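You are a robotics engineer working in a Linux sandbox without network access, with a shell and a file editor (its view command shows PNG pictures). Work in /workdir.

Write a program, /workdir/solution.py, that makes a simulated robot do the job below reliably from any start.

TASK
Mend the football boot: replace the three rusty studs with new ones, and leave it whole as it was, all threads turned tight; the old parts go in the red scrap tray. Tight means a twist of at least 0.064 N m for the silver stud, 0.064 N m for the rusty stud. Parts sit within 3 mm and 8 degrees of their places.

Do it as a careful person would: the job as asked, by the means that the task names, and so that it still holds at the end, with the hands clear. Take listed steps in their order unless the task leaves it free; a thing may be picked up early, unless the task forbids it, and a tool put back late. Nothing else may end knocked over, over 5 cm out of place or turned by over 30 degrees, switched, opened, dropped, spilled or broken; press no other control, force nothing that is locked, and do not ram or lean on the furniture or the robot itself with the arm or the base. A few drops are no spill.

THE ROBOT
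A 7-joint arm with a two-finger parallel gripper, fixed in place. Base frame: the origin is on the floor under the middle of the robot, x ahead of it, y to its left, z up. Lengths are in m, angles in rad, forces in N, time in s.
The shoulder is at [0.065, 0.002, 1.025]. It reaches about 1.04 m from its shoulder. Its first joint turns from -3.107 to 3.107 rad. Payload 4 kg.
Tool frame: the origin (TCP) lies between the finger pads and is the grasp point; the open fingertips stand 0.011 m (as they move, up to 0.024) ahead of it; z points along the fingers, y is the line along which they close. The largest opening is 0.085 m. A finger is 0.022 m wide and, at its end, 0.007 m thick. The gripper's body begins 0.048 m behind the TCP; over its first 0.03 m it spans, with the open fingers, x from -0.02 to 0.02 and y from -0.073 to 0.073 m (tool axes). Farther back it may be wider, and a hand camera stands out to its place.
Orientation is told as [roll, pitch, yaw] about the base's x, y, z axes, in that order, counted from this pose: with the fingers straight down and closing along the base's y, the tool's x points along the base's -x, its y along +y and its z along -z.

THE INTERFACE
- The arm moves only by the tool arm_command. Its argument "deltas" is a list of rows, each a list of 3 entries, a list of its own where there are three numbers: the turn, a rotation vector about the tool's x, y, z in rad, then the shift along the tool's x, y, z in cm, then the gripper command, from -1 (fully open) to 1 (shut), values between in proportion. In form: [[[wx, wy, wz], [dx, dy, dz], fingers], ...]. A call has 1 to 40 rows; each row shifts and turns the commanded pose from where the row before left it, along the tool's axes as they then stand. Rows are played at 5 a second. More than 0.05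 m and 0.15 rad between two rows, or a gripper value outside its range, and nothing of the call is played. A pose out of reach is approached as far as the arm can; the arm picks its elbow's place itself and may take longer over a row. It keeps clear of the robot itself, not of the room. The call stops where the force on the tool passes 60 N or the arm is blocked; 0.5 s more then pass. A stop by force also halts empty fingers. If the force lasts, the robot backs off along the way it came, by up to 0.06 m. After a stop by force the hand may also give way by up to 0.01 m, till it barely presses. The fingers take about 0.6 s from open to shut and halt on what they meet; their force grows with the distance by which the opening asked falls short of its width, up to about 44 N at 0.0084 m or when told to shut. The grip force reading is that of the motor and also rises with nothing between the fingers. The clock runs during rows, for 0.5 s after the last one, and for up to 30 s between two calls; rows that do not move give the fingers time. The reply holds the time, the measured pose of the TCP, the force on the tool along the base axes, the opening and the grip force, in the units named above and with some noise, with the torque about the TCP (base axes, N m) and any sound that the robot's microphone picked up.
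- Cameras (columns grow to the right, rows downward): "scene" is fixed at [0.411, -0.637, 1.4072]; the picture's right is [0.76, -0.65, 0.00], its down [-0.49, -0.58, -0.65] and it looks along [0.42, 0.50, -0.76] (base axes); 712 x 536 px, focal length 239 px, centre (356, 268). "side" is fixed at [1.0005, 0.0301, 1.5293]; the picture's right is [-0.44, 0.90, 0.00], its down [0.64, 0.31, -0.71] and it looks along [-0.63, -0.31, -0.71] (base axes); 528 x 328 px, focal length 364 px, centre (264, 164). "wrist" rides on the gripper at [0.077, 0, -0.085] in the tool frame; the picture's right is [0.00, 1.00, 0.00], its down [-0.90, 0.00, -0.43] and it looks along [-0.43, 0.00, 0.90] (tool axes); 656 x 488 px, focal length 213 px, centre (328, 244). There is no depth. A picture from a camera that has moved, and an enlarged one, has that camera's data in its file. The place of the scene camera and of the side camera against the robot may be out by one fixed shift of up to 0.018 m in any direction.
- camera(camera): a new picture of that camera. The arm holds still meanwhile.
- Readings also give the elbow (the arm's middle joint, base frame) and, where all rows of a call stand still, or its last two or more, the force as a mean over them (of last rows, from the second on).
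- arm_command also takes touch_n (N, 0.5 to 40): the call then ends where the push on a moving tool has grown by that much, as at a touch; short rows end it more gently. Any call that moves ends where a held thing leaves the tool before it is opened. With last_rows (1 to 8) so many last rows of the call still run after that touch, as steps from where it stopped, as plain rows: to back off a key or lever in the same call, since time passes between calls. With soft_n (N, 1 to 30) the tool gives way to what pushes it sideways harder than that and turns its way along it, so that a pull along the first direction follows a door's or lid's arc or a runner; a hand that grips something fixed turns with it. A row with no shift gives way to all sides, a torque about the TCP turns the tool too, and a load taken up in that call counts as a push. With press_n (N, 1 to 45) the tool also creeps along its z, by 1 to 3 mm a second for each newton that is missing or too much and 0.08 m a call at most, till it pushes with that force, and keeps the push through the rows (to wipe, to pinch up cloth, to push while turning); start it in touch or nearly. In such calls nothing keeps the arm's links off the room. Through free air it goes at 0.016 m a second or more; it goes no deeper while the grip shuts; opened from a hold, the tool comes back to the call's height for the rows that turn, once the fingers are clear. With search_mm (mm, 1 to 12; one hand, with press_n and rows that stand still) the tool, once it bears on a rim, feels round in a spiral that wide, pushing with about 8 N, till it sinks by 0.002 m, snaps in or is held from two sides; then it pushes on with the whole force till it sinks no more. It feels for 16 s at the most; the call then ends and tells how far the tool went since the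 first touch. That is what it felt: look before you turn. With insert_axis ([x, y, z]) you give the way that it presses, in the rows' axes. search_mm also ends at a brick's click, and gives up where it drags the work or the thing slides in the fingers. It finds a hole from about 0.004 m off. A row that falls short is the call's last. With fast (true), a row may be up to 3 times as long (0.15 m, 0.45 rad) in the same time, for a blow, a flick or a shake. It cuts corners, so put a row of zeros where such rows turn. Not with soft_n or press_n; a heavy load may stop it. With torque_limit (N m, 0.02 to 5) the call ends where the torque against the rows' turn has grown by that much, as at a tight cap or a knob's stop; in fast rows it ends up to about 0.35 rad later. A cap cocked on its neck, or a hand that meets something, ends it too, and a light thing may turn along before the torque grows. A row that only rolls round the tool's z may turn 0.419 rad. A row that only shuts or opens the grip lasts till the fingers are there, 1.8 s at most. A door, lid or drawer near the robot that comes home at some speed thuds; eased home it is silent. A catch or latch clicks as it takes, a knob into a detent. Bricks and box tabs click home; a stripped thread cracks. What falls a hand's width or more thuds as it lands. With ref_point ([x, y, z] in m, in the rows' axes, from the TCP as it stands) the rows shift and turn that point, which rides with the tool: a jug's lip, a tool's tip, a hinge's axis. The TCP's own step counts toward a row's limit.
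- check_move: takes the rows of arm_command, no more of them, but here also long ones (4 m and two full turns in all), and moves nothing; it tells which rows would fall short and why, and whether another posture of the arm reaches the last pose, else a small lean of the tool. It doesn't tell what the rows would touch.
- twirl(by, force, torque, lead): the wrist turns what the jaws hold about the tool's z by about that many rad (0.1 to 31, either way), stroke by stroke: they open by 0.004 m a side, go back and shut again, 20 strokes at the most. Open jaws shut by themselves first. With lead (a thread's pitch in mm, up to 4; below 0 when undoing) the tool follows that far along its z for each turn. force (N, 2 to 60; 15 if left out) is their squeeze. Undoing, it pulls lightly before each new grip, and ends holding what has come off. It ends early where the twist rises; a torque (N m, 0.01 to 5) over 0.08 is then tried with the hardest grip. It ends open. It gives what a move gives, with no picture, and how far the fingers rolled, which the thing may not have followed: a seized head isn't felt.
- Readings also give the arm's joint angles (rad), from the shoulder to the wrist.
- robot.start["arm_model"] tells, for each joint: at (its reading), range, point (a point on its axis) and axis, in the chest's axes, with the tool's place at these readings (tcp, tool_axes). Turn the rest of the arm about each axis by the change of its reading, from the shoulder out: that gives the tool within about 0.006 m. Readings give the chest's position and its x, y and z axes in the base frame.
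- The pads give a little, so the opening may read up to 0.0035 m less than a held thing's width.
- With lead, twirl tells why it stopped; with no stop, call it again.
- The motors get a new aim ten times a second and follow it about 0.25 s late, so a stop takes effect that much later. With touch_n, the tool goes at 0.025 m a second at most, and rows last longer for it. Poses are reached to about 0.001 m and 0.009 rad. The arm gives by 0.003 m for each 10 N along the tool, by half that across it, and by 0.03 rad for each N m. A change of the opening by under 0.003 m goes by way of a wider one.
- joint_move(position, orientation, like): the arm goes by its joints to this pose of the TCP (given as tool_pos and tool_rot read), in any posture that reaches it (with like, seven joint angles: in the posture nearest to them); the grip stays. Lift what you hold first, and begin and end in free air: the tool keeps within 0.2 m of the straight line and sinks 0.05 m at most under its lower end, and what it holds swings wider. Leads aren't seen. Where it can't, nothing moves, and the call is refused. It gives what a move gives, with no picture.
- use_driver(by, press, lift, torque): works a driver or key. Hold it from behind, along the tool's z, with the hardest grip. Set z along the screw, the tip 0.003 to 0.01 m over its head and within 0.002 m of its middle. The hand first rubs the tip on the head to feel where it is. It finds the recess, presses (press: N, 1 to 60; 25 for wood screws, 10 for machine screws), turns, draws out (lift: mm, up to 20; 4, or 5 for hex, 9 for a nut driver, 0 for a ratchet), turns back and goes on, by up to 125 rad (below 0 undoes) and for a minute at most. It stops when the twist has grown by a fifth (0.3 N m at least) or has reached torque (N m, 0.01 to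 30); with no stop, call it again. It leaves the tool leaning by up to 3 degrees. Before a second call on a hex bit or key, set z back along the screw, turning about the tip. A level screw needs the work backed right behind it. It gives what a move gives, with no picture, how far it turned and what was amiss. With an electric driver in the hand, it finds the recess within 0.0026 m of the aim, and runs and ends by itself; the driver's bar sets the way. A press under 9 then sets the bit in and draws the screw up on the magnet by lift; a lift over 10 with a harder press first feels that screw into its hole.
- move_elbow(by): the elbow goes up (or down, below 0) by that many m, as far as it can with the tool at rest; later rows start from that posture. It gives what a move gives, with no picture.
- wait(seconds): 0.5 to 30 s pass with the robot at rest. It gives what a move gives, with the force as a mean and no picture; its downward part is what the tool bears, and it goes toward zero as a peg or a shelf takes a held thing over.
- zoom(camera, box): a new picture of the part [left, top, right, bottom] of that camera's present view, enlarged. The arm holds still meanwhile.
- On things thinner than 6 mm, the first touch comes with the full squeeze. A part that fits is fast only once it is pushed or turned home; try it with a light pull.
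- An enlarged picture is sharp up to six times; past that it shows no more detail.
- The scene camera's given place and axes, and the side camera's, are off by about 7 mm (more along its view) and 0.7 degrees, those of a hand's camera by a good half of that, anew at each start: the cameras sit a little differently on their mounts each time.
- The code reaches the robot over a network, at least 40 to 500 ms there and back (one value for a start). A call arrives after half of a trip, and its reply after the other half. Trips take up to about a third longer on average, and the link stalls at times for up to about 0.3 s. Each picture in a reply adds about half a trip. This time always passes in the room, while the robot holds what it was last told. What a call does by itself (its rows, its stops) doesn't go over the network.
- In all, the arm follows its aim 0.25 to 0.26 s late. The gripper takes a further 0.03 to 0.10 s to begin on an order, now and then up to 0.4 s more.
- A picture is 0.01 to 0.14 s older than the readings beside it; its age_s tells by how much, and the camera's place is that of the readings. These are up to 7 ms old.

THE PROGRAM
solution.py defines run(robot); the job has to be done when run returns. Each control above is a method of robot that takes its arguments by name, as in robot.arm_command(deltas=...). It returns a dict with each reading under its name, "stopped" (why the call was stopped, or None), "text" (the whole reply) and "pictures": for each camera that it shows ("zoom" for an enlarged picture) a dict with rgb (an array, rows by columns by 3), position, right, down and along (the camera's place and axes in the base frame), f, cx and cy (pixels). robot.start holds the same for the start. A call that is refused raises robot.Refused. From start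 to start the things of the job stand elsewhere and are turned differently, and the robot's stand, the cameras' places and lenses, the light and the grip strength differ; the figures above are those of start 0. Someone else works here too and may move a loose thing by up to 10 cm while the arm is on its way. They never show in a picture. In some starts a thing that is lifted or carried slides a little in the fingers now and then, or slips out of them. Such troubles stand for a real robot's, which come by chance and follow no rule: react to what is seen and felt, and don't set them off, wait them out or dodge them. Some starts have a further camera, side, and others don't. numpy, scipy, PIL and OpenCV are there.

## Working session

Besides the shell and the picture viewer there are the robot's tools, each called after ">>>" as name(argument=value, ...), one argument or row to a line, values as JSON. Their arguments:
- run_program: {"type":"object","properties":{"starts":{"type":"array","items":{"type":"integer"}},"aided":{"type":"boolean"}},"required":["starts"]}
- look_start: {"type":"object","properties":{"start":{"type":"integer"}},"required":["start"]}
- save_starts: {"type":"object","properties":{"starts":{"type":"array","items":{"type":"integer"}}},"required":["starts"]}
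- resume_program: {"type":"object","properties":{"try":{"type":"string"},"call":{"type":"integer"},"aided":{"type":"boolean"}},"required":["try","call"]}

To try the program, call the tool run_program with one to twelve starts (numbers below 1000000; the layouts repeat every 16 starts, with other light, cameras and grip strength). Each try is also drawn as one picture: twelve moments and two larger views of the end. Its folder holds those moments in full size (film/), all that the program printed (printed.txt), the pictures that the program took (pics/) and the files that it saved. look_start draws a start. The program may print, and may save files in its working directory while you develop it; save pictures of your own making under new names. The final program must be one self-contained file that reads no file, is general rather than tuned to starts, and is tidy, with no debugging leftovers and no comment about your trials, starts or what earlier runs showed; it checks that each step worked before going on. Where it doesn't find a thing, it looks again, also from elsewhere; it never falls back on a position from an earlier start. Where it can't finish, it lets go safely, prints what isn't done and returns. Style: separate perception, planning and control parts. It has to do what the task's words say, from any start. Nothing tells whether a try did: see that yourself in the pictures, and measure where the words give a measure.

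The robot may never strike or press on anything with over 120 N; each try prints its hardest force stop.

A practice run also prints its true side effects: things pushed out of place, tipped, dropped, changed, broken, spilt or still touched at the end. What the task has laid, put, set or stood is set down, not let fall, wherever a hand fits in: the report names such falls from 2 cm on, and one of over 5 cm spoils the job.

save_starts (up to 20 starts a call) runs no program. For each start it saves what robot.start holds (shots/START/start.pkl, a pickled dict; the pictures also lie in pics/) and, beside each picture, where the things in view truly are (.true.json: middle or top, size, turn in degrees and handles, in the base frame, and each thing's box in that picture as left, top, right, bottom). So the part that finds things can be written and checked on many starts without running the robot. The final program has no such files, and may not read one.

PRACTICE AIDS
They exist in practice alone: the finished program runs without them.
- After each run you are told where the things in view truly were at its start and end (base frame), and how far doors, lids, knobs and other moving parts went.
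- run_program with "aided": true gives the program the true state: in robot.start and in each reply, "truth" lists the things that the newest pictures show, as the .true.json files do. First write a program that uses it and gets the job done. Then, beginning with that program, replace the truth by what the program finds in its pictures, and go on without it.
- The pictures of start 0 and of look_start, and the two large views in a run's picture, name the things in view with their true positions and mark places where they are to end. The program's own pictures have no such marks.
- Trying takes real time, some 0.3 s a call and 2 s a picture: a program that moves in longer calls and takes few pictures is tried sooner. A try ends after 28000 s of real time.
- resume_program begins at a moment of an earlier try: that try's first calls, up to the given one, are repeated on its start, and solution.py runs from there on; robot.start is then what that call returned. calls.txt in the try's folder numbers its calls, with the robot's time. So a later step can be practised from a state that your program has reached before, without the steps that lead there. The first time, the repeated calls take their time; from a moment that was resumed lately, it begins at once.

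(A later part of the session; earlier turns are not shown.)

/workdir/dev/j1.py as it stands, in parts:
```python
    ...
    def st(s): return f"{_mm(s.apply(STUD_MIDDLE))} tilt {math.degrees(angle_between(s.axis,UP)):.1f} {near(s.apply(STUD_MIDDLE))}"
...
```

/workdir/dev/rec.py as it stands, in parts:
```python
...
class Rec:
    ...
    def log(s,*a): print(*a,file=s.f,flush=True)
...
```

>>> run_program(
  starts=[49,50,51,52,53,54,55,60,61],
  aided=true,
)

```text
start 49: the program ran to its end; ended at 3418 s after 1211 calls; force stops 0; side effects: boot stud1 on the floor; boot old1 was dropped, not set down; picture: runs/017_start49/film.png
truly, at the start (base frame, m): silver stud middle [0.141, -0.636, 0.752], turned -165.0 degrees; silver stud middle [0.196, -0.647, 0.766], turned 128.0 degrees; silver stud middle [0.317, -0.563, 0.766], turned 121.0 degrees; silver stud middle [0.368, -0.472, 0.887], turned -135.0 degrees; silver stud middle [0.473, -0.312, 0.887], turned -135.0 degrees; silver stud middle [0.501, -0.34, 0.887], turned -135.0 degrees; rusty stud middle [0.374, -0.397, 0.887], turned -135.0 degrees; rusty stud middle [0.417, -0.44, 0.887], turned -135.0 degrees; rusty stud middle [0.34, -0.443, 0.887], turned -135.0 degrees; scrap tray top [0.587, -0.198, 0.758], turned -135.0 degrees
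truly, at the end (base frame, m): silver stud middle [0.409, -0.429, 0.887], turned -86.0 degrees; silver stud middle [0.124, -0.22, 0.012], turned -158.0 degrees; silver stud middle [0.334, -0.516, 0.766], turned -156.0 degrees; silver stud middle [0.358, -0.458, 0.887], turned -136.0 degrees; silver stud middle [0.471, -0.304, 0.887], turned -138.0 degrees; silver stud middle [0.498, -0.334, 0.887], turned -138.0 degrees; rusty stud middle [0.576, -0.195, 0.767], turned 64.0 degrees; rusty stud middle [0.601, -0.213, 0.77], turned 90.0 degrees; rusty stud middle [0.61, -0.175, 0.77], turned -151.0 degrees; scrap tray top [0.587, -0.198, 0.758], turned -135.0 degrees; football boot middle [0.415, -0.382, 0.817], turned -138.0 degrees; boot kit board middle [0.407, -0.378, 0.752], turned -135.0 degrees; red scrap tray middle [0.587, -0.198, 0.768], turned -135.0 degrees
scrap: a move was stopped: the held thing left the tool (test)
scrap: a move was stopped: the held thing left the tool (test)
scrap: a move was stopped: the held thing left the tool (test)
set in: a move was stopped: the held thing left the tool (test)
set in: a move was stopped: the held thing left the tool (test)
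fetch: a move was stopped: the arm fell short of a pose
fetch: a move was stopped: the arm fell short of a pose
fetch: a move was stopped: the arm fell short of a pose
fetch: a move was stopped: the arm fell short of a pose
fetch: a move was stopped: the arm fell short of a pose
fetch: a move was stopped: the arm fell short of a pose
fetch: a move was stopped: the arm fell short of a pose
fetch: a move was stopped: the arm fell short of a pose
Not done - empty sockets: 2

start 50: the program ran to its end; ended at 4070 s after 1738 calls; force stops 0; side effects: boot old0 on the floor; boot old0 was dropped, not set down; picture: runs/017_start50/film.png
truly, at the start (base frame, m): silver stud middle [0.744, 0.089, 0.766], turned -10.0 degrees; silver stud middle [0.64, -0.389, 0.752], turned -88.0 degrees; silver stud middle [0.498, -0.049, 0.766], turned 60.0 degrees; silver stud middle [0.644, -0.073, 0.887], turned -90.0 degrees; silver stud middle [0.605, 0.114, 0.887], turned -90.0 degrees; silver stud middle [0.645, 0.114, 0.887], turned -90.0 degrees; rusty stud middle [0.595, -0.016, 0.887], turned -90.0 degrees; rusty stud middle [0.656, -0.016, 0.887], turned -90.0 degrees; rusty stud middle [0.604, -0.073, 0.887], turned -90.0 degrees; scrap tray top [0.605, 0.275, 0.758], turned -90.0 degrees
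truly, at the end (base frame, m): silver stud middle [1.041, 0.061, 0.749], turned -63.0 degrees; silver stud middle [0.64, -0.389, 0.752], turned -88.0 degrees; silver stud middle [0.498, -0.049, 0.766], turned 60.0 degrees; silver stud middle [0.632, -0.072, 0.887], turned -89.0 degrees; silver stud middle [0.6, 0.117, 0.887], turned -92.0 degrees; silver stud middle [0.64, 0.115, 0.887], turned -92.0 degrees; rusty stud middle [0.819, 0.369, 0.009], turned -111.0 degrees; rusty stud middle [0.597, 0.269, 0.767], turned 125.0 degrees; rusty stud middle [0.605, 0.302, 0.768], turned 18.0 degrees; scrap tray top [0.605, 0.276, 0.758], turned -90.0 degrees; football boot middle [0.616, 0.022, 0.817], turned -92.0 degrees; boot kit board middle [0.605, 0.02, 0.752], turned -90.0 degrees; red scrap tray middle [0.605, 0.276, 0.768], turned -90.0 degrees
scrap: a move was stopped: the held thing left the tool (test)
retrieve: a move was stopped: the arm fell short of a pose
retrieve: a move was stopped: the arm fell short of a pose
retrieve: a move was stopped: the arm fell short of a pose
retrieve: a move was stopped: the arm fell short of a pose
retrieve: a move was stopped: the arm fell short of a pose
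retrieve: a move was stopped: the arm fell short of a pose
retrieve: a move was stopped: the arm fell short of a pose
retrieve: a move was stopped: the arm fell short of a pose
scrap: a move was stopped: the held thing left the tool (test)
scrap: a move was stopped: the held thing left the tool (test)
set in: a move was stopped: the held thing left the tool (test)
fetch: a move was stopped: the arm fell short of a pose
fetch: a move was stopped: the arm fell short of a pose
fetch: a move was stopped: the arm fell short of a pose
fetch: a move was stopped: the arm fell short of a pose
fetch: a move was stopped: the arm fell short of a pose
fetch: a move was stopped: the arm fell short of a pose
fetch: a move was stopped: the arm fell short of a pose
fetch: a move was stopped: the arm fell short of a pose
Not done - empty sockets: 3; old studs not seen in the tray: 1

start 51: the program ran to its end; ended at 2114 s after 701 calls; force stops 0; side effects: boot old2 was dropped, not set down; boot old0 was dropped, not set down; picture: runs/017_start51/film.png
truly, at the start (base frame, m): silver stud middle [0.16, -0.534, 0.752], turned 11.0 degrees; silver stud middle [0.351, -0.543, 0.766], turned 47.0 degrees; silver stud middle [0.442, -0.507, 0.766], turned -22.0 degrees; silver stud middle [0.439, -0.401, 0.887], turned -135.0 degrees; silver stud middle [0.544, -0.241, 0.887], turned -135.0 degrees; silver stud middle [0.572, -0.269, 0.887], turned -135.0 degrees; rusty stud middle [0.445, -0.326, 0.887], turned -135.0 degrees; rusty stud middle [0.488, -0.369, 0.887], turned -135.0 degrees; rusty stud middle [0.411, -0.373, 0.887], turned -135.0 degrees; scrap tray top [0.658, -0.127, 0.758], turned -135.0 degrees; football boot middle [0.491,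 -0.322, 0.817], turned -135.0 degrees; red scrap tray middle [0.658, -0.127, 0.768], turned -135.0 degrees; boot kit board middle [0.477, -0.308, 0.752], turned -135.0 degrees
truly, at the end (base frame, m): silver stud middle [0.438, -0.31, 0.887], turned 76.0 degrees; silver stud middle [0.478, -0.356, 0.887], turned 60.0 degrees; silver stud middle [0.401, -0.354, 0.887], turned 27.0 degrees; silver stud middle [0.427, -0.384, 0.887], turned -138.0 degrees; silver stud middle [0.542, -0.232, 0.887], turned -137.0 degrees; silver stud middle [0.568, -0.262, 0.887], turned -137.0 degrees; rusty stud middle [0.651, -0.125, 0.767], turned 75.0 degrees; rusty stud middle [0.682, -0.104, 0.768], turned 102.0 degrees; rusty stud middle [0.633, -0.162, 0.768], turned 103.0 degrees; scrap tray top [0.658, -0.127, 0.758], turned -135.0 degrees; football boot middle [0.485, -0.309, 0.817], turned -139.0 degrees; boot kit board middle [0.477, -0.308, 0.752], turned -135.0 degrees; red scrap tray middle [0.658, -0.127, 0.768], turned -135.0 degrees
scrap: a move was stopped: the held thing left the tool (test)
scrap: a move was stopped: the held thing left the tool (test)
scrap: a move was stopped: the held thing left the tool (test)
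set in: a move was stopped: the held thing left the tool (test)
set in: a move was stopped: the held thing left the tool (test)
set in: a move was stopped: the held thing left the tool (test)
set in: a move was stopped: the arm fell short of a pose
The boot is mended.

start 52: the program ran to its end; ended at 2616 s after 800 calls; force stops 0; side effects: boot old1 was dropped, not set down; boot old0 was dropped, not set down; boot old2 was dropped, not set down; picture: runs/017_start52/film.png
truly, at the start (base frame, m): silver stud middle [0.474, -0.338, 0.766], turned 71.0 degrees; silver stud middle [0.383, -0.403, 0.766], turned 138.0 degrees; silver stud middle [0.325, -0.649, 0.766], turned 92.0 degrees; silver stud middle [0.474, -0.507, 0.887], turned -135.0 degrees; silver stud middle [0.579, -0.347, 0.887], turned -135.0 degrees; silver stud middle [0.607, -0.375, 0.887], turned -135.0 degrees; rusty stud middle [0.48, -0.432, 0.887], turned -135.0 degrees; rusty stud middle [0.523, -0.475, 0.887], turned -135.0 degrees; rusty stud middle [0.446, -0.479, 0.887], turned -135.0 degrees; scrap tray top [0.693, -0.233, 0.758], turned -135.0 degrees; football boot middle [0.527, -0.428, 0.817], turned -135.0 degrees; boot kit board middle [0.513, -0.414, 0.752], turned -135.0 degrees
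truly, at the end (base frame, m): silver stud middle [0.436, -0.462, 0.887], turned 59.0 degrees; silver stud middle [0.473, -0.417, 0.887], turned -58.0 degrees; silver stud middle [0.513, -0.463, 0.887], turned 91.0 degrees; silver stud middle [0.463, -0.492, 0.887], turned -138.0 degrees; silver stud middle [0.577, -0.339, 0.887], turned -137.0 degrees; silver stud middle [0.604, -0.369, 0.887], turned -139.0 degrees; rusty stud middle [0.695, -0.231, 0.767], turned -120.0 degrees; rusty stud middle [0.672, -0.256, 0.77], turned -95.0 degrees; rusty stud middle [0.729, -0.224, 0.768], turned -81.0 degrees; scrap tray top [0.693, -0.233, 0.758], turned -135.0 degrees; football boot middle [0.52, -0.416, 0.817], turned -139.0 degrees; boot kit board middle [0.513, -0.414, 0.752], turned -135.0 degrees; red scrap tray middle [0.693, -0.233, 0.768], turned -135.0 degrees
scrap: a move was stopped: the held thing left the tool (test)
scrap: a move was stopped: the held thing left the tool (test)
scrap: a move was stopped: the held thing left the tool (test)
set in: a move was stopped: the held thing left the tool (test)
set in: a move was stopped: the held thing left the tool (test)
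fetch: there is no free way for the hand
fetch: there is no free way for the hand
fetch: there is no free way for the hand
fetch: there is no free way for the hand
fetch: there is no free way for the hand
set in: there is no free way for the hand
set in: a move was stopped: the arm fell short of a pose
set in: a move was stopped: the held thing left the tool (test)
The boot is mended.

start 53: the program ran to its end; ended at 3899 s after 1677 calls; force stops 0; side effects: boot old2 was dropped, not set down; picture: runs/017_start53/film.png
truly, at the start (base frame, m): silver stud middle [0.409, -0.474, 0.766], turned 8.0 degrees; silver stud middle [0.132, -0.704, 0.749], turned 136.0 degrees; silver stud middle [0.178, -0.395, 0.766], turned -79.0 degrees; silver stud middle [0.298, -0.472, 0.887], turned -135.0 degrees; silver stud middle [0.402, -0.312, 0.887], turned -135.0 degrees; silver stud middle [0.431, -0.34, 0.887], turned -135.0 degrees; rusty stud middle [0.303, -0.397, 0.887], turned -135.0 degrees; rusty stud middle [0.346, -0.44, 0.887], turned -135.0 degrees; rusty stud middle [0.269, -0.443, 0.887], turned -135.0 degrees; scrap tray top [0.516, -0.198, 0.758], turned -135.0 degrees; red scrap tray middle [0.516, -0.198, 0.768], turned -135.0 degrees; football boot middle [0.35, -0.392, 0.817], turned -135.0 degrees; boot kit board middle [0.336, -0.378, 0.752], turned -135.0 degrees
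truly, at the end (base frame, m): silver stud middle [0.337, -0.428, 0.887], turned -14.0 degrees; silver stud middle [0.294, -0.418, 0.775], turned 1.0 degrees; silver stud middle [0.259, -0.427, 0.887], turned -75.0 degrees; silver stud middle [0.286, -0.457, 0.887], turned -138.0 degrees; silver stud middle [0.401, -0.304, 0.887], turned -137.0 degrees; silver stud middle [0.427, -0.334, 0.887], turned -137.0 degrees; rusty stud middle [0.518, -0.198, 0.77], turned 119.0 degrees; rusty stud middle [0.498, -0.172, 0.768], turned 174.0 degrees; rusty stud middle [0.464, -0.256, 0.764], turned -162.0 degrees; scrap tray top [0.516, -0.198, 0.758], turned -135.0 degrees; red scrap tray middle [0.516, -0.198, 0.768], turned -135.0 degrees; football boot middle [0.343, -0.381, 0.817], turned -139.0 degrees; boot kit board middle [0.336, -0.378, 0.752], turned -135.0 degrees
scrap: a move was stopped: the held thing left the tool (test)
scrap: a move was stopped: the held thing left the tool (test)
scrap: a move was stopped: the held thing left the tool (test)
retrieve: the scrap tray is not to be seen
retrieve: the scrap tray is not to be seen
retrieve: the scrap tray is not to be seen
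retrieve: the scrap tray is not to be seen
retrieve: the scrap tray is not to be seen
retrieve: the scrap tray is not to be seen
retrieve: the scrap tray is not to be seen
retrieve: the scrap tray is not to be seen
set in: a move was stopped: the held thing left the tool (test)
set in: a move was stopped: the arm fell short of a pose
set in: something is in the way over a socket
set in: the stud has slipped out of the fingers
fetch: a move was stopped: the arm fell short of a pose
fetch: a move was stopped: the arm fell short of a pose
fetch: a move was stopped: the arm fell short of a pose
fetch: a move was stopped: the arm fell short of a pose
fetch: a move was stopped: the arm fell short of a pose
fetch: a move was stopped: the arm fell short of a pose
fetch: a move was stopped: the arm fell short of a pose
fetch: a move was stopped: the arm fell short of a pose
review: the scrap tray is not to be seen
review: the scrap tray is not to be seen
review: the scrap tray is not to be seen
review: the scrap tray is not to be seen
review: the scrap tray is not to be seen
review: the scrap tray is not to be seen
review: the scrap tray is not to be seen
review: the scrap tray is not to be seen
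Not done - empty sockets: 1; old studs not seen in the tray: 1

start 54: the program ran to its end; ended at 927 s after 285 calls; force stops 0; side effects: boot old0 was dropped, not set down; picture: runs/017_start54/film.png
truly, at the start (base frame, m): silver stud middle [0.697, 0.167, 0.752], turned -86.0 degrees; silver stud middle [0.689, 0.112, 0.749], turned 21.0 degrees; silver stud middle [0.496, 0.439, 0.766], turned 63.0 degrees; silver stud middle [0.472, 0.368, 0.887], turned -45.0 degrees; silver stud middle [0.312, 0.473, 0.887], turned -45.0 degrees; silver stud middle [0.34, 0.501, 0.887], turned -45.0 degrees; rusty stud middle [0.397, 0.374, 0.887], turned -45.0 degrees; rusty stud middle [0.44, 0.417, 0.887], turned -45.0 degrees; rusty stud middle [0.443, 0.34, 0.887], turned -45.0 degrees; scrap tray top [0.198, 0.587, 0.758], turned -45.0 degrees
truly, at the end (base frame, m): silver stud middle [0.697, 0.167, 0.752], turned -86.0 degrees; silver stud middle [0.689, 0.112, 0.749], turned 21.0 degrees; silver stud middle [0.496, 0.439, 0.766], turned 63.0 degrees; silver stud middle [0.465, 0.363, 0.887], turned -46.0 degrees; silver stud middle [0.308, 0.472, 0.887], turned -46.0 degrees; silver stud middle [0.337, 0.499, 0.887], turned -46.0 degrees; rusty stud middle [0.194, 0.581, 0.77], turned 165.0 degrees; rusty stud middle [0.273, 0.669, 0.766], turned -174.0 degrees; rusty stud middle [0.436, 0.336, 0.887], turned -46.0 degrees; scrap tray top [0.198, 0.587, 0.758], turned -45.0 degrees; football boot middle [0.387, 0.418, 0.817], turned -46.0 degrees; boot kit board middle [0.378, 0.407, 0.752], turned -45.0 degrees; red scrap tray middle [0.198, 0.587, 0.768], turned -45.0 degrees
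scrap: a move was stopped: the held thing left the tool (test)
scrap: a move was stopped: the held thing left the tool (test)
scrap: something is in the way in the tray
scrap: something is in the way in the tray
scrap: something is in the way in the tray
scrap: something is in the way in the tray
scrap: something is in the way in the tray
scrap: something is in the way in the tray
scrap: something is in the way in the tray
Not done - rusty studs still in the boot: 1; empty sockets: 2; studs not found tight: 3; old studs not seen in the tray: 2

start 55: the program ran to its end; ended at 1245 s after 541 calls; force stops 0; side effects: none; picture: runs/017_start55/film.png
truly, at the start (base frame, m): silver stud middle [0.293, -0.482, 0.766], turned -35.0 degrees; silver stud middle [0.315, -0.514, 0.766], turned 164.0 degrees; silver stud middle [0.295, -0.549, 0.766], turned 163.0 degrees; silver stud middle [0.474, -0.507, 0.887], turned -135.0 degrees; silver stud middle [0.579, -0.347, 0.887], turned -135.0 degrees; silver stud middle [0.607, -0.375, 0.887], turned -135.0 degrees; rusty stud middle [0.48, -0.432, 0.887], turned -135.0 degrees; rusty stud middle [0.523, -0.475, 0.887], turned -135.0 degrees; rusty stud middle [0.446, -0.479, 0.887], turned -135.0 degrees; scrap tray top [0.693, -0.233, 0.758], turned -135.0 degrees
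truly, at the end (base frame, m): silver stud middle [0.293, -0.482, 0.766], turned -35.0 degrees; silver stud middle [0.315, -0.514, 0.766], turned 164.0 degrees; silver stud middle [0.396, -0.52, 0.765], turned 143.0 degrees; silver stud middle [0.469, -0.5, 0.887], turned -134.0 degrees; silver stud middle [0.578, -0.343, 0.887], turned -134.0 degrees; silver stud middle [0.605, -0.372, 0.887], turned -136.0 degrees; rusty stud middle [0.695, -0.234, 0.767], turned -106.0 degrees; rusty stud middle [0.547, -0.408, 0.888], turned 174.0 degrees; rusty stud middle [0.441, -0.471, 0.887], turned -137.0 degrees; scrap tray top [0.693, -0.234, 0.758], turned -135.0 degrees; football boot middle [0.523, -0.422, 0.817], turned -137.0 degrees; boot kit board middle [0.513, -0.414, 0.752], turned -135.0 degrees; red scrap tray middle [0.693, -0.234, 0.768], turned -135.0 degrees; black heel top piece middle [0.283, -0.788, 0.759], turned -45.0 degrees
scrap: a move was stopped: the held thing left the tool (test)
scrap: a move was stopped: the held thing left the tool (test)
retrieve: the boot is not where it was
retrieve: the boot is not where it was
retrieve: the boot is not where it was
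retrieve: the boot is not where it was
retrieve: the boot is not where it was
retrieve: the boot is not where it was
retrieve: the boot is not where it was
retrieve: the boot is not where it was
unscrew: the boot is not where it was
unscrew: the boot is not where it was
unscrew: the boot is not where it was
unscrew: the boot is not where it was
unscrew: the boot is not where it was
unscrew: the boot is not where it was
unscrew: the boot is not where it was
unscrew: the boot is not where it was
fetch: the boot is not where it was
fetch: the boot is not where it was
fetch: the boot is not where it was
fetch: the boot is not where it was
set in: a move was stopped: the held thing left the tool (test)
fetch: the boot is not where it was
fetch: the boot is not where it was
fetch: the boot is not where it was
fetch: the boot is not where it was
review: the boot is not where it was
review: the boot is not where it was
review: the boot is not where it was
review: the boot is not where it was
review: the boot is not where it was
review: the boot is not where it was
review: the boot is not where it was
review: the boot is not where it was
Not done - rusty studs still in the boot: 1; empty sockets: 2; old studs not seen in the tray: 1

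start 60: the program ran to its end; ended at 3563 s after 1585 calls; force stops 0; side effects: boot old0 was dropped, not set down; boot old1 was dropped, not set down; picture: runs/017_start60/film.png
truly, at the start (base frame, m): silver stud middle [0.342, -0.225, 0.766], turned -154.0 degrees; silver stud middle [0.146, -0.438, 0.766], turned 56.0 degrees; silver stud middle [0.208, -0.624, 0.766], turned -7.0 degrees; silver stud middle [0.333, -0.436, 0.887], turned -135.0 degrees; silver stud middle [0.438, -0.276, 0.887], turned -135.0 degrees; silver stud middle [0.466, -0.305, 0.887], turned -135.0 degrees; rusty stud middle [0.339, -0.361, 0.887], turned -135.0 degrees; rusty stud middle [0.382, -0.404, 0.887], turned -135.0 degrees; rusty stud middle [0.305, -0.408, 0.887], turned -135.0 degrees; scrap tray top [0.45, -0.475, 0.758], turned -136.0 degrees; football boot middle [0.385, -0.357, 0.817], turned -135.0 degrees; boot kit board middle [0.371, -0.343, 0.752], turned -135.0 degrees
truly, at the end (base frame, m): silver stud middle [0.339, -0.271, 0.764], turned -114.0 degrees; silver stud middle [0.146, -0.438, 0.766], turned 56.0 degrees; silver stud middle [0.208, -0.624, 0.766], turned -7.0 degrees; silver stud middle [0.323, -0.424, 0.887], turned -136.0 degrees; silver stud middle [0.436, -0.27, 0.887], turned -138.0 degrees; silver stud middle [0.463, -0.3, 0.887], turned -137.0 degrees; rusty stud middle [0.518, -0.486, 0.756], turned 140.0 degrees; rusty stud middle [0.414, -0.435, 0.764], turned -9.0 degrees; rusty stud middle [0.471, -0.534, 0.756], turned 150.0 degrees; scrap tray top [0.458, -0.485, 0.755], turned -135.0 degrees; football boot middle [0.38, -0.348, 0.817], turned -138.0 degrees; boot kit board middle [0.371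, -0.343, 0.752], turned -135.0 degrees; red scrap tray middle [0.46, -0.486, 0.765], turned -135.0 degrees
scrap: a move was stopped: the held thing left the tool (test)
retrieve: a move was stopped: the arm fell short of a pose
retrieve: a move was stopped: the arm fell short of a pose
retrieve: a move was stopped: the arm fell short of a pose
retrieve: a move was stopped: the arm fell short of a pose
retrieve: a move was stopped: the arm fell short of a pose
retrieve: a move was stopped: the arm fell short of a pose
retrieve: a move was stopped: the arm fell short of a pose
retrieve: a move was stopped: the arm fell short of a pose
scrap: a move was stopped: the held thing left the tool (test)
retrieve: a move was stopped: the arm fell short of a pose
retrieve: a move was stopped: the arm fell short of a pose
retrieve: a move was stopped: the arm fell short of a pose
retrieve: a move was stopped: the arm fell short of a pose
retrieve: a move was stopped: the arm fell short of a pose
retrieve: a move was stopped: the arm fell short of a pose
retrieve: a move was stopped: the arm fell short of a pose
retrieve: a move was stopped: the arm fell short of a pose
scrap: a move was stopped: the held thing left the tool (test)
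set in: a move was stopped: the held thing left the tool (test)
fetch: a move was stopped: the arm fell short of a pose
fetch: a move was stopped: the arm fell short of a pose
recover: joint_move was refused: it found no way there; nothing moved
fetch: a move was stopped: the arm fell short of a pose
fetch: a move was stopped: the arm fell short of a pose
fetch: a move was stopped: the arm fell short of a pose
fetch: a move was stopped: the arm fell short of a pose
fetch: a move was stopped: the arm fell short of a pose
fetch: a move was stopped: the arm fell short of a pose
recover: joint_move was refused: it found no way there; nothing moved
Not done - empty sockets: 3; old studs not seen in the tray: 2

start 61: the program ran to its end; ended at 3839 s after 1357 calls; force stops 0; side effects: boot old2 on the floor; boot old2 was dropped, not set down; boot old0 was dropped, not set down; picture: runs/017_start61/film.png
truly, at the start (base frame, m): silver stud middle [0.382, -0.473, 0.766], turned -83.0 degrees; silver stud middle [0.276, -0.568, 0.766], turned 17.0 degrees; silver stud middle [0.263, -0.67, 0.766], turned -154.0 degrees; silver stud middle [0.474, -0.578, 0.887], turned -135.0 degrees; silver stud middle [0.579, -0.418, 0.887], turned -135.0 degrees; silver stud middle [0.607, -0.446, 0.887], turned -135.0 degrees; rusty stud middle [0.48, -0.503, 0.887], turned -135.0 degrees; rusty stud middle [0.523, -0.546, 0.887], turned -135.0 degrees; rusty stud middle [0.446, -0.549, 0.887], turned -135.0 degrees; scrap tray top [0.693, -0.304, 0.758], turned -135.0 degrees
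truly, at the end (base frame, m): silver stud middle [0.559, -0.372, 0.776], turned -38.0 degrees; silver stud middle [0.435, -0.531, 0.887], turned 46.0 degrees; silver stud middle [0.512, -0.533, 0.887], turned 159.0 degrees; silver stud middle [0.461, -0.562, 0.887], turned -137.0 degrees; silver stud middle [0.577, -0.409, 0.887], turned -135.0 degrees; silver stud middle [0.603, -0.439, 0.887], turned -137.0 degrees; rusty stud middle [0.693, -0.306, 0.768], turned -115.0 degrees; rusty stud middle [0.716, -0.281, 0.77], turned -89.0 degrees; rusty stud middle [0.248, -0.066, 0.009], turned 148.0 degrees; scrap tray top [0.693, -0.304, 0.758], turned -135.0 degrees; football boot middle [0.519, -0.486, 0.817], turned -139.0 degrees; boot kit board middle [0.513, -0.485, 0.752], turned -135.0 degrees; red scrap tray middle [0.693, -0.304, 0.768], turned -135.0 degrees
scrap: a move was stopped: the held thing left the tool (test)
scrap: a move was stopped: the held thing left the tool (test)
scrap: a move was stopped: the held thing left the tool (test)
retrieve: a rusty stud is not to be found
retrieve: a rusty stud is not to be found
retrieve: a rusty stud is not to be found
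fetch: a stud is no longer where it was seen
set in: a move was stopped: the held thing left the tool (test)
set in: a move was stopped: the held thing left the tool (test)
fetch: a stud lies where the hand can't get at it
fetch: a stud lies where the hand can't get at it
fetch: a stud lies where the hand can't get at it
fetch: a stud lies where the hand can't get at it
fetch: a stud lies where the hand can't get at it
fetch: a stud lies where the hand can't get at it
fetch: a stud lies where the hand can't get at it
fetch: a stud lies where the hand can't get at it
Not done - empty sockets: 1; old studs not seen in the tray: 1
```

```bash
cd /workdir
grep -H "^DROP" runs/017_start*/log.txt | sed -e 's/runs.017_start//; s/.log.txt:DROP//; s/\.[0-9]\([],]\)/\1/g; s/, / /g' | cut -c1-150
```

```text
49 rusty slow from [-157 -23 65] v [39 36 0] -> [('r' [-165 -21 -115] 0 0.008)]
49 rusty slow from [-261 -17 65] v [19 24 -39] -> [('r' [-263 -18 -111] 0 0.002)]
49 rusty slow from [60 -22 66] v [38 35 0] -> [('r' [62 -22 8] 0 0.001)]
49 silver fast from [193 64 62] v [93 130 0] -> [('s' [149 40 -115] 177 0.05)]
49 silver fast from [153 3 62] v [53 88 0] -> [('s' [109 -314 -869] 180 0.322)]
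50 rusty fast from [-61 -25 67] v [7 161 0] -> [('r' [-349 194 -872] 90 0.363)]
50 rusty slow from [-157 -2 66] v [-8 53 0] -> [('r' [-163 -4 -115] 0 0.006)]
50 rusty slow from [-140 -21 66] v [1 48 0] -> [('r' [-147 62 -118] 90 0.084)]
50 silver slow from [-5 65 64] v [-24 -24 0] -> [('s' [-55 422 -132] 90 0.36)]
51 rusty fast from [-190 -21 65] v [120 108 0] -> [('r' [-269 -31 -114] 90 0.08)]
51 rusty slow from [-81 11 65] v [30 39 0] -> [('r' [-37 -13 6] 110 0.051)]
51 rusty slow from [-173 -20 65] v [29 27 0] -> [('r' [-160 -16 -118] 90 0.013)]
51 silver fast from [164 112 -0] v [0 0 157] -> [('s' [166 113 -115] 0 0.002)]
51 silver fast from [132 -25 61] v [81 57 0] -> [('s' [187 -100 -118] 90 0.093)]
51 silver slow from [206 -86 30] v [0 0 53] -> [('s' [184 -82 -117] 110 0.023)]
52 rusty slow from [-254 -19 34] v [0 0 -52] -> [('r' [-256 -37 -114] 90 0.018)]
52 rusty slow from [-222 -19 2] v [0 0 -52] -> [('r' [-223 -19 -111] 0 0.001)]
52 rusty fast from [-259 -22 65] v [92 85 0] -> [('r' [-301 -16 -113] 105 0.042)]
52 silver fast from [53 -12 61] v [30 -14 0] -> [('s' [75 -44 -106] 90 0.039)]
52 silver fast from [5 -76 63] v [-6 -25 0] -> [('s' [-5 -125 -118] 90 0.05)]
52 silver slow from [154 -88 62] v [53 14 0] -> [('s' [241 -102 -118] 90 0.088)]
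53 rusty slow from [-61 -26 81] v [39 36 0] -> [('r' [-64 -25 8] 0 0.003)]
53 rusty fast from [-7 21 65] v [63 89 0] -> [('r' [33 -81 -118] 90 0.111)]
53 rusty slow from [-160 -23 66] v [38 35 0] -> [('r' [-175 -15 -117] 38 0.016)]
53 silver fast from [98 -3 61] v [72 153 0] -> [('s' [45 -27 8] 21 0.058)]
54 rusty slow from [-190 -21 65] v [-36 40 0] -> [('r' [-222 -18 -111] 180 0.032)]
54 rusty slow from [-18 22 65] v [-36 27 0] -> [('r' [-17 22 8] 0 0.001)]
55 rusty fast from [-255 -17 4] v [0 0 -157] -> [('r' [-242 -29 -114] 90 0.017)]
55 rusty fast from [-6 22 64] v [66 86 0] -> [('r' [-28 6 6] 110 0.027)]
55 silver fast from [159 -26 66] v [161 54 0] -> [('s' [160 -18 -116] 63 0.008)]
60 rusty fast from [37 133 66] v [0 0 -159] -> [('r' [-2 177 -124] 114 0.06)]
60 rusty slow from [36 58 64] v [32 -33 0] -> [('r' [-7 189 -125] 114 0.138) ('r' [35 83 -117] 113 0.024)]
60 rusty fast from [83 7 65] v [136 -75 0] -> [('r' [-8 0 6] 110 0.093)]
60 silver slow from [-36 -85 62] v [7 -42 0] -> [('s' [-21 -83 -117] 38 0.015)]
61 rusty slow from [-255 -18 35] v [0 0 -52] -> [('r' [-252 -27 -113] 38 0.009)]
61 rusty slow from [15 26 66] v [31 40 0] -> [('r' [16 26 8] 0 0.001)]
61 rusty fast from [33 -21 65] v [72 65 0] -> [('r' [-80 -496 -872] 90 0.488)]
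61 silver fast from [178 -65 62] v [170 23 0] -> [('s' [157 -52 -118] 90 0.026)]
61 silver slow from [-62 -74 62] v [-26 -48 0] -> [('s' [-105 -52 -105] 110 0.048)]
```

```bash
cd /workdir && for s in 49 50 53 60 52 51; do echo "== $s"; grep -B6 "^!! .*fell short" runs/017_start$s/log.txt | grep "arm_command" | grep -i "reach\|stop" | sed -e "s/arm_command {'deltas': /mv{/; s/ F \[[^]]*\]//; s/, / /g; s/out of reach approached as far as the arm can/OOR/" | cut -c1-250 | awk 'NR<=2 || NR%9==0'; done
```

```text
== 49
448 mv{38} t 1609.1 [0.1697 0.02 0.9706] [0.002 0.0 -2.964] w 0.0348 q [-2.302 0.471 -2.691 2.409 0.218 1.173 -0.342] OOR: row 10 (row 10: the arm would meet the robot's body; short by 0.007 m and 0.035 rad)
449 mv{28} t 1610.2 [0.1698 0.0201 0.9706] [0.003 -0.002 -2.964] w 0.0348 q [-2.3 0.469 -2.691 2.409 0.218 1.175 -0.34] OOR: row 1 (row 1: the arm would meet the robot's body; short by 0.021 m and 0.105 rad)
754 mv{29} t 2341.9 [0.1637 0.0138 0.9738] [-0.007 0.004 -3.009] w 0.0348 q [0.003 -0.463 -0.047 2.417 -0.03 1.183 0.098] OOR: row 1 (row 1: the arm would meet the robot's body; short by 0.013 m and 0.087 rad)
1063 mv{30} t 3088.1 [0.1606 0.0137 0.9716] [0.002 -0.002 -3.016] w 0.0348 q [0.216 -0.466 0.044 2.428 0.023 1.182 -0.061] OOR: row 1 (row 1: the arm would meet the robot's body; short by 0.011 m and 0.07 rad)
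== 50
175 mv{37} t 522.1 [0.1568 0.0996 0.9712] [0.002 0.0 -2.327] w 0.0341 q [2.265 0.798 2.571 2.396 -0.4 1.463 1.316] OOR: row 10 (row 10: the arm would meet the robot's body; short by 0.008 m and 0.035 rad)
176 mv{27} t 523.0 [0.1571 0.0996 0.9714] [0.005 -0.002 -2.327] w 0.0341 q [2.264 0.799 2.567 2.395 -0.4 1.463 1.312] OOR: row 1 (row 1: the arm would meet the robot's body; short by 0.022 m and 0.122 rad)
399 mv{22} t 954.8 [0.1531 0.0247 0.975] [0.005 0.003 -2.885] w 0.0341 q [0.574 -0.506 0.143 2.428 0.08 1.213 -0.222] OOR: row 1 (row 1: the arm would meet the robot's body; short by 0.008 m and 0.087 rad)
607 mv{22} t 1334.9 [0.1542 0.0261 0.9707] [0.0 0.0 -2.878] w 0.0341 q [0.576 -0.492 0.152 2.438 0.077 1.192 -0.208] OOR: row 1 (row 1: the arm would meet the robot's body; short by 0.009 m and 0.087 rad)
1073 mv{24} t 2624.5 [0.1502 0.0393 0.9712] [0.002 0.0 -2.715] w 0.0343 q [0.728 -0.49 0.154 2.435 0.08 1.194 -0.195] OOR: row 1 (row 1: the arm would meet the robot's body; short by 0.007 m and 0.087 rad)
1373 mv{24} t 3283.4 [0.1488 0.0461 0.9737] [-0.005 0.002 -2.671] w 0.0343 q [0.576 -0.48 0.059 2.424 0.024 1.194 -0.063] OOR: row 1 (row 1: the arm would meet the robot's body; short by 0.012 m and 0.105 rad)
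1691 mv{23} t 3988.1 [0.1491 0.0425 0.9712] [-0.005 0.002 -2.702] w 0.0339 q [0.749 -0.492 0.157 2.436 0.075 1.19 -0.197] OOR: row 1 (row 1: the arm would meet the robot's body; short by 0.01 m and 0.087 rad)
== 53
771 mv{11} t 2129.7 [0.059 -0.535 0.8601] [-0.012 -0.63 1.314] w 0.0305 q [-1.665 1.265 -0.117 0.443 -0.04 2.047 -0.243] OOR: row 2 (row 2: joint 6 at its end (1 is at the shoulder); short by 0.011 m and 0.0 rad)
772 mv{9} t 2130.9 [0.0589 -0.5359 0.8775] [-0.018 -0.609 1.318] w 0.0305 q [-1.698 1.237 -0.278 0.459 0.086 2.046 -0.288] OOR: row 1 (row 1: joint 6 at its end (1 is at the shoulder); short by 0.028 m and 0.0 rad)
1043 mv{13} t 2695.2 [0.0952 -0.1213 0.9704] [-0.004 -0.002 -2.831] w 0.03 q [-1.431 -0.38 -0.082 2.395 -0.031 1.129 1.677] OOR: row 1 (row 1: the arm would meet the robot's body; short by 0.018 m and 0.035 rad)
1372 mv{37} t 3451.9 [0.1471 0.0527 0.9725] [-0.002 -0.002 -2.601] w 0.03 q [0.604 -0.466 0.038 2.424 0.017 1.183 -0.035] OOR: row 1 (row 1: the arm would meet the robot's body; short by 0.027 m and 0.07 rad)
== 60
134 mv{40} t 444.6 [0.1564 0.055 0.9721] [0.0 0.004 -2.59] w 0.0341 q [1.171 -0.497 0.332 2.424 0.169 1.194 -0.387] OOR: row 9 (row 9: the arm would meet the robot's body; short by 0.016 m and 0.035 rad)
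135 mv{36} t 445.6 [0.1565 0.0551 0.9721] [0.0 0.004 -2.59] w 0.0341 q [1.171 -0.497 0.332 2.424 0.169 1.194 -0.387] OOR: row 1 (row 1: the arm would meet the robot's body; short by 0.017 m and 0.035 rad)
262 mv{35} t 678.0 [0.144 0.0524 0.9718] [-0.002 0.005 -2.618] w 0.0341 q [0.773 -0.489 0.112 2.435 0.056 1.189 -0.173] OOR: row 1 (row 1: the arm would meet the robot's body; short by 0.031 m and 0.105 rad)
557 mv{40} t 1399.2 [0.1555 0.0622 0.9704] [0.0 0.007 -2.571] w 0.0341 q [1.3 -0.503 0.37 2.428 0.192 1.189 -0.475] OOR: row 9 (row 9: the arm would meet the robot's body; short by 0.007 m and 0.017 rad)
736 mv{40} t 1729.6 [0.1423 0.0527 0.9727] [-0.002 0.0 -2.601] w 0.0341 q [0.864 -0.494 0.148 2.431 0.073 1.201 -0.218] OOR: row 10 (row 10: the arm would meet the robot's body; short by 0.018 m and 0.052 rad)
883 mv{37} t 2001.8 [0.143 0.0519 0.9723] [0.0 0.004 -2.608] w 0.0341 q [0.846 -0.497 0.14 2.435 0.072 1.197 -0.216] OOR: row 1 (row 1: the arm would meet the robot's body; short by 0.015 m and 0.052 rad)
1253 mv{15} t 2894.6 [0.0887 -0.1168 0.9738] [-0.002 0.0 -2.985] w 0.034 q [-1.454 -0.407 -0.063 2.396 -0.028 1.154 1.566] OOR: row 1 (row 1: the arm would meet the robot's body; short by 0.023 m and 0.07 rad)
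== 52
591 mv{11} t 2091.3 [0.2765 -0.5143 0.9263] [-0.106 -0.853 1.114] w 0.03 q [-1.553 1.306 -0.663 0.389 -0.063 2.058 -0.925] OOR: row 1 (row 1: joint 6 at its end (1 is at the shoulder); short by 0.011 m and 0.017 rad)
592 mv{11} t 2092.4 [0.2768 -0.5127 0.9373] [-0.117 -0.848 1.12] w 0.03 q [-1.574 1.299 -0.792 0.407 0.035 2.051 -0.962] OOR: row 1 (row 1: joint 6 at its end (1 is at the shoulder); short by 0.012 m and 0.0 rad)
== 51
527 mv{12} t 1704.3 [0.2785 -0.4312 0.9335] [0.0 -0.665 2.096] w 0.0303 q [-1.086 1.051 0.009 0.703 0.024 2.054 0.051] OOR: row 4 (row 4: joint 6 at its end (1 is at the shoulder); short by 0.006 m and 0.0 rad)
528 mv{8} t 1705.1 [0.2775 -0.4312 0.9366] [0.0 -0.658 2.095] w 0.0303 q [-1.087 1.04 0.005 0.712 0.026 2.047 0.051] OOR: row 1 (row 1: joint 6 at its end (1 is at the shoulder); short by 0.034 m and 0.0 rad)
```

```bash
cd /workdir && cat > st.sh <<'EOF'
#!/bin/bash
# st.sh run : story of a run (steps, fits, troubles)
grep -E "^(>> (unscrew|scrap|retrieve|fetch|bring_new|set_aside|insert|tighten|let_go|review)|DROP|!! |  = (plan_grasp|lower|scrap_in_tray|is_stud True [23]|fit_again|fit_held))" runs/$1/log.txt | awk '/^!!/{if(prev)next; prev=1; print; next}{prev=0; print}' | sed -e 's/\.[0-9]\([],]\)/\1/g; s/, / /g; s/ [0-9.]*s$//; s/ \[\]$//; s/^  = //; s/views //; s/ q \[[^]]*\]//' | cut -c1-${2:-120}
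EOF
chmod +x st.sh; ./st.sh 017_start52 | grep -v "fit_held\|fit_again" | awk '/fetch/{exit}{print}'; echo; ./st.sh 017_start51 | grep -v "fit_held\|fit_again\|is_stud\|plan_grasp" | awk '/fetch/{exit}{print}' | tail -12
```

```text
scrap_in_tray
is_stud True 3 0.67 chance 0.08 [383 -403 766] tilt 0.2 true s d=[0 -0 0] tilt 0
is_stud True 3 0.69 chance 0.09 [325 -649 766] tilt 0.4 true s d=[0 -0 0] tilt 0
is_stud True 3 0.67 chance 0.08 [473 -338 767] tilt 0.2 true s d=[-0 -0 1] tilt 0
>> unscrew [2]
>> scrap
DROP rusty slow from [-254 -19 34] v [0 0 -52] -> [('r' [-256 -37 -114] 90 0.018)]
!! scrap a move was stopped: the held thing left the tool (test)
>> retrieve
scrap_in_tray [[2 17]]
is_stud True 3 0.70 chance 0.11 [682 -220 767] tilt 90.3 true r d=[0 -0 0] tilt 90
plan_grasp  lean 0.00 held [4 -0 18] clear 22 step 15 spare 70
>> scrap
lower 3.6
>> let_go
scrap_in_tray [[2 0]]
>> unscrew [3]
>> scrap
DROP rusty slow from [-222 -19 2] v [0 0 -52] -> [('r' [-223 -19 -111] 0 0.001)]
!! scrap a move was stopped: the held thing left the tool (test)
>> retrieve
scrap_in_tray [[-30 -0] [2 0]]
is_stud True 3 0.73 chance 0.13 [671 -255 771] tilt 0.2 true r d=[-0 -0 1] tilt 0
plan_grasp  lean 0.00 held [0 0 23] clear 11 step 7 spare 68
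>> scrap
lower -0.6
>> let_go
scrap_in_tray [[-30 -1] [2 0]]
>> unscrew [4]
>> scrap
DROP rusty fast from [-259 -22 65] v [92 85 0] -> [('r' [-301 -16 -113] 105 0.042)]
!! scrap a move was stopped: the held thing left the tool (test)
>> retrieve
scrap_in_tray [[49 -5] [-30 -1] [2 0]]
is_stud True 3 0.54 chance 0.17 [732 -203 768] tilt 103.9 true r d=[0 0 0] tilt 105
plan_grasp  lean 0.00 held [1 -0 18] clear 7 step inf spare 32
>> scrap
lower -0.0
>> let_go
scrap_in_tray [[32 -18] [-30 -1] [2 0]]

>> let_go
scrap_in_tray [[33 -0] [-3 6]]
>> unscrew [4]
>> scrap
DROP rusty slow from [-173 -20 65] v [29 27 0] -> [('r' [-160 -16 -118] 90 0.013)]
!! scrap a move was stopped: the held thing left the tool (test)
>> retrieve
scrap_in_tray [[33 -0] [-3 6]]
>> scrap
lower -3.9
>> let_go
scrap_in_tray [[33 -0] [-28 2] [-3 7]]
```

```bash
cd /workdir && echo 54; ./st.sh 017_start54 150 | awk '/DROP/{n++} n>=2' | head -16; echo 52; ./st.sh 017_start52 150 | grep -B5 -A12 -m1 "no free way" | cut -c1-130 | head -12;  ./st.sh 017_start52 150 | grep -B9 "bring_new there is no free\|set_aside there is no free" | head -10; echo 53; ./st.sh 017_start53 150 | awk '/DROP silver/{n++} n>=1' | head -44 | grep -v "^>>"
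```

```text
54
DROP rusty slow from [-18 22 65] v [-36 27 0] -> [('r' [-17 22 8] 0 0.001)]
!! scrap a move was stopped: the held thing left the tool (test)
>> retrieve
scrap_in_tray
is_stud True 3 0.77 chance 0.18 [392 446 891] tilt 0.5 true r d=[0 0 1] tilt 0
plan_grasp  lean 0.00 held [0 0 23] clear 7 step inf spare 146
fit_again 0.67 moved [0 0 0] [392 446 891] tilt 0.0 true r d=[0 0 1] tilt 0
fit_held 0.72 p [-2 0 25] was [-1 0 23] slant 0.005 was 0.002 [391 447 921] tilt 0.4 true r d=[-0 -0 -0] tilt 2
>> scrap
fit_held 0.64 p [-2 -0 25] was [-2 0 25] slant 0.007 was 0.005 [197 587 801] tilt 0.2 true r d=[-0 -0 -0] tilt 2
lower 17.2
!! scrap something is in the way in the tray
>> scrap
scrap_in_tray
fit_held 0.63 p [-2 -0 25] was [-2 -0 25] slant 0.006 was 0.007 [197 586 803] tilt 0.4 true r d=[0 -0 0] tilt 2
lower 16.8
52
DROP silver fast from [5 -76 63] v [-6 -25 0] -> [('s' [-5 -125 -118] 90 0.05)]
!! bring_new a move was stopped: the held thing left the tool (test)
>> fetch
is_stud True 3 0.57 chance 0.11 [441 -323 763] tilt 90.8 true s d=[0 -0 0] tilt 90
plan_grasp  lean 0.80 held [-9 0 18] clear 2 step inf spare 262
!! pick_up there is no free way for the hand
>> fetch
is_stud True 3 0.63 chance 0.14 [435 -434 776] tilt 89.5 true s d=[-0 0 1] tilt 90
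plan_grasp  lean 0.19 held [4 -0 19] clear 30 step 20 spare 256
fit_again 0.50 moved [0 -0 0] [441 -324 763] tilt 90.0 true s d=[0 -1 0] tilt 90
fit_held 0.57 p [4 0 21] was [4 -0 21] slant 1.659 was 1.671 [442 -320 795] tilt 89.3 true s d=[0 -1 -0] tilt 90
>> bring_new
plan_grasp  lean 0.80 held [-9 0 17] clear 4 step inf spare 274
!! pick_up there is no free way for the hand
>> fetch
is_stud True 3 0.63 chance 0.14 [433 -431 776] tilt 89.5 true s d=[-0 -0 1] tilt 90
plan_grasp  lean 0.70 held [6 0 18] clear 2 step inf spare 284
fit_again 0.59 moved [0 0 0] [434 -430 776] tilt 90.0 true s d=[0 0 1] tilt 90
fit_held 0.56 p [6 0 18] was [6 -0 18] slant 2.329 was 2.271 [421 -428 805] tilt 93.3 true s d=[0 -0 0] tilt 96
>> bring_new
>> set_aside
!! set_aside there is no free way for the hand
53
DROP silver fast from [98 -3 61] v [72 153 0] -> [('s' [45 -27 8] 21 0.058)]
!! bring_new a move was stopped: the held thing left the tool (test)
is_stud True 3 0.53 chance 0.16 [294 -387 890] tilt 3.0 true s d=[3 3 0] tilt 21
plan_grasp  lean 0.00 held [-0 -0 23] clear 6 step inf spare 244
fit_again 0.35 moved [-2 -2 0] [291 -389 890] tilt 0.0 true s d=[0 1 0] tilt 21
fit_held 0.37 p [3 -0 18] was [0 -0 23] slant 0.044 was 0.001 [292 -392 926] tilt 2.6 true s d=[1 -2 4] tilt 20
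fit_held 0.37 p [3 -0 18] was [3 -0 18] slant 0.048 was 0.044 [143 -431 798] tilt 0.1 true s d=[0 -2 4] tilt 22
lower 4.2
is_stud True 3 0.59 chance 0.11 [115 -399 763] tilt 90.1 true s d=[-0 -0 0] tilt 90
plan_grasp END lean 0.00 held [-6 6 18] clear 19 step -3 spare 322
fit_again 0.70 moved [-0 0 0] [115 -399 763] tilt 90.0 true s d=[-0 -0 0] tilt 90
lower -0.1
is_stud True 3 0.57 chance 0.10 [67 -506 763] tilt 88.4 true s d=[0 -0 0] tilt 90
plan_grasp  lean 0.90 held [-3 -0 22] clear 30 step 23 spare 109
fit_again 0.58 moved [-0 0 0] [67 -506 763] tilt 90.0 true s d=[-0 -0 0] tilt 90
fit_held 0.61 p [-4 -0 22] was [-3 -0 21] slant 0.673 was 0.671 [79 -506 791] tilt 90.2 true s d=[-0 0 -0] tilt 91
fit_held 0.66 p [-5 -0 21] was [-4 -0 22] slant 0.676 was 0.673 [68 -500 803] tilt 0.3 true s d=[-0 0 0] tilt 2
lower 0.4
!! inspect a move was stopped: the arm fell short of a pose
is_stud True 3 0.66 chance 0.08 [68 -503 766] tilt 0.1 true s d=[0 -0 0] tilt 0
plan_grasp  lean 0.00 held [0 -0 23] clear 30 step 22 spare 227
fit_again 0.65 moved [-0 0 0] [67 -502 766] tilt 0.0 true s d=[-0 0 0] tilt 0
fit_held 0.75 p [-0 -0 25] was [0 -0 24] slant 0.018 was 0.004 [66 -503 798] tilt 0.8 true s d=[-0 0 -0] tilt 1
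fit_held 0.70 p [4 -0 23] was [-0 -0 25] slant 0.105 was 0.018 [301 -385 928] tilt 5.1 true s d=[1 -3 4] tilt 0
lower 3.7
!! insert something is in the way over a socket
!! measure_hold the stud has slipped out of the fingers
```

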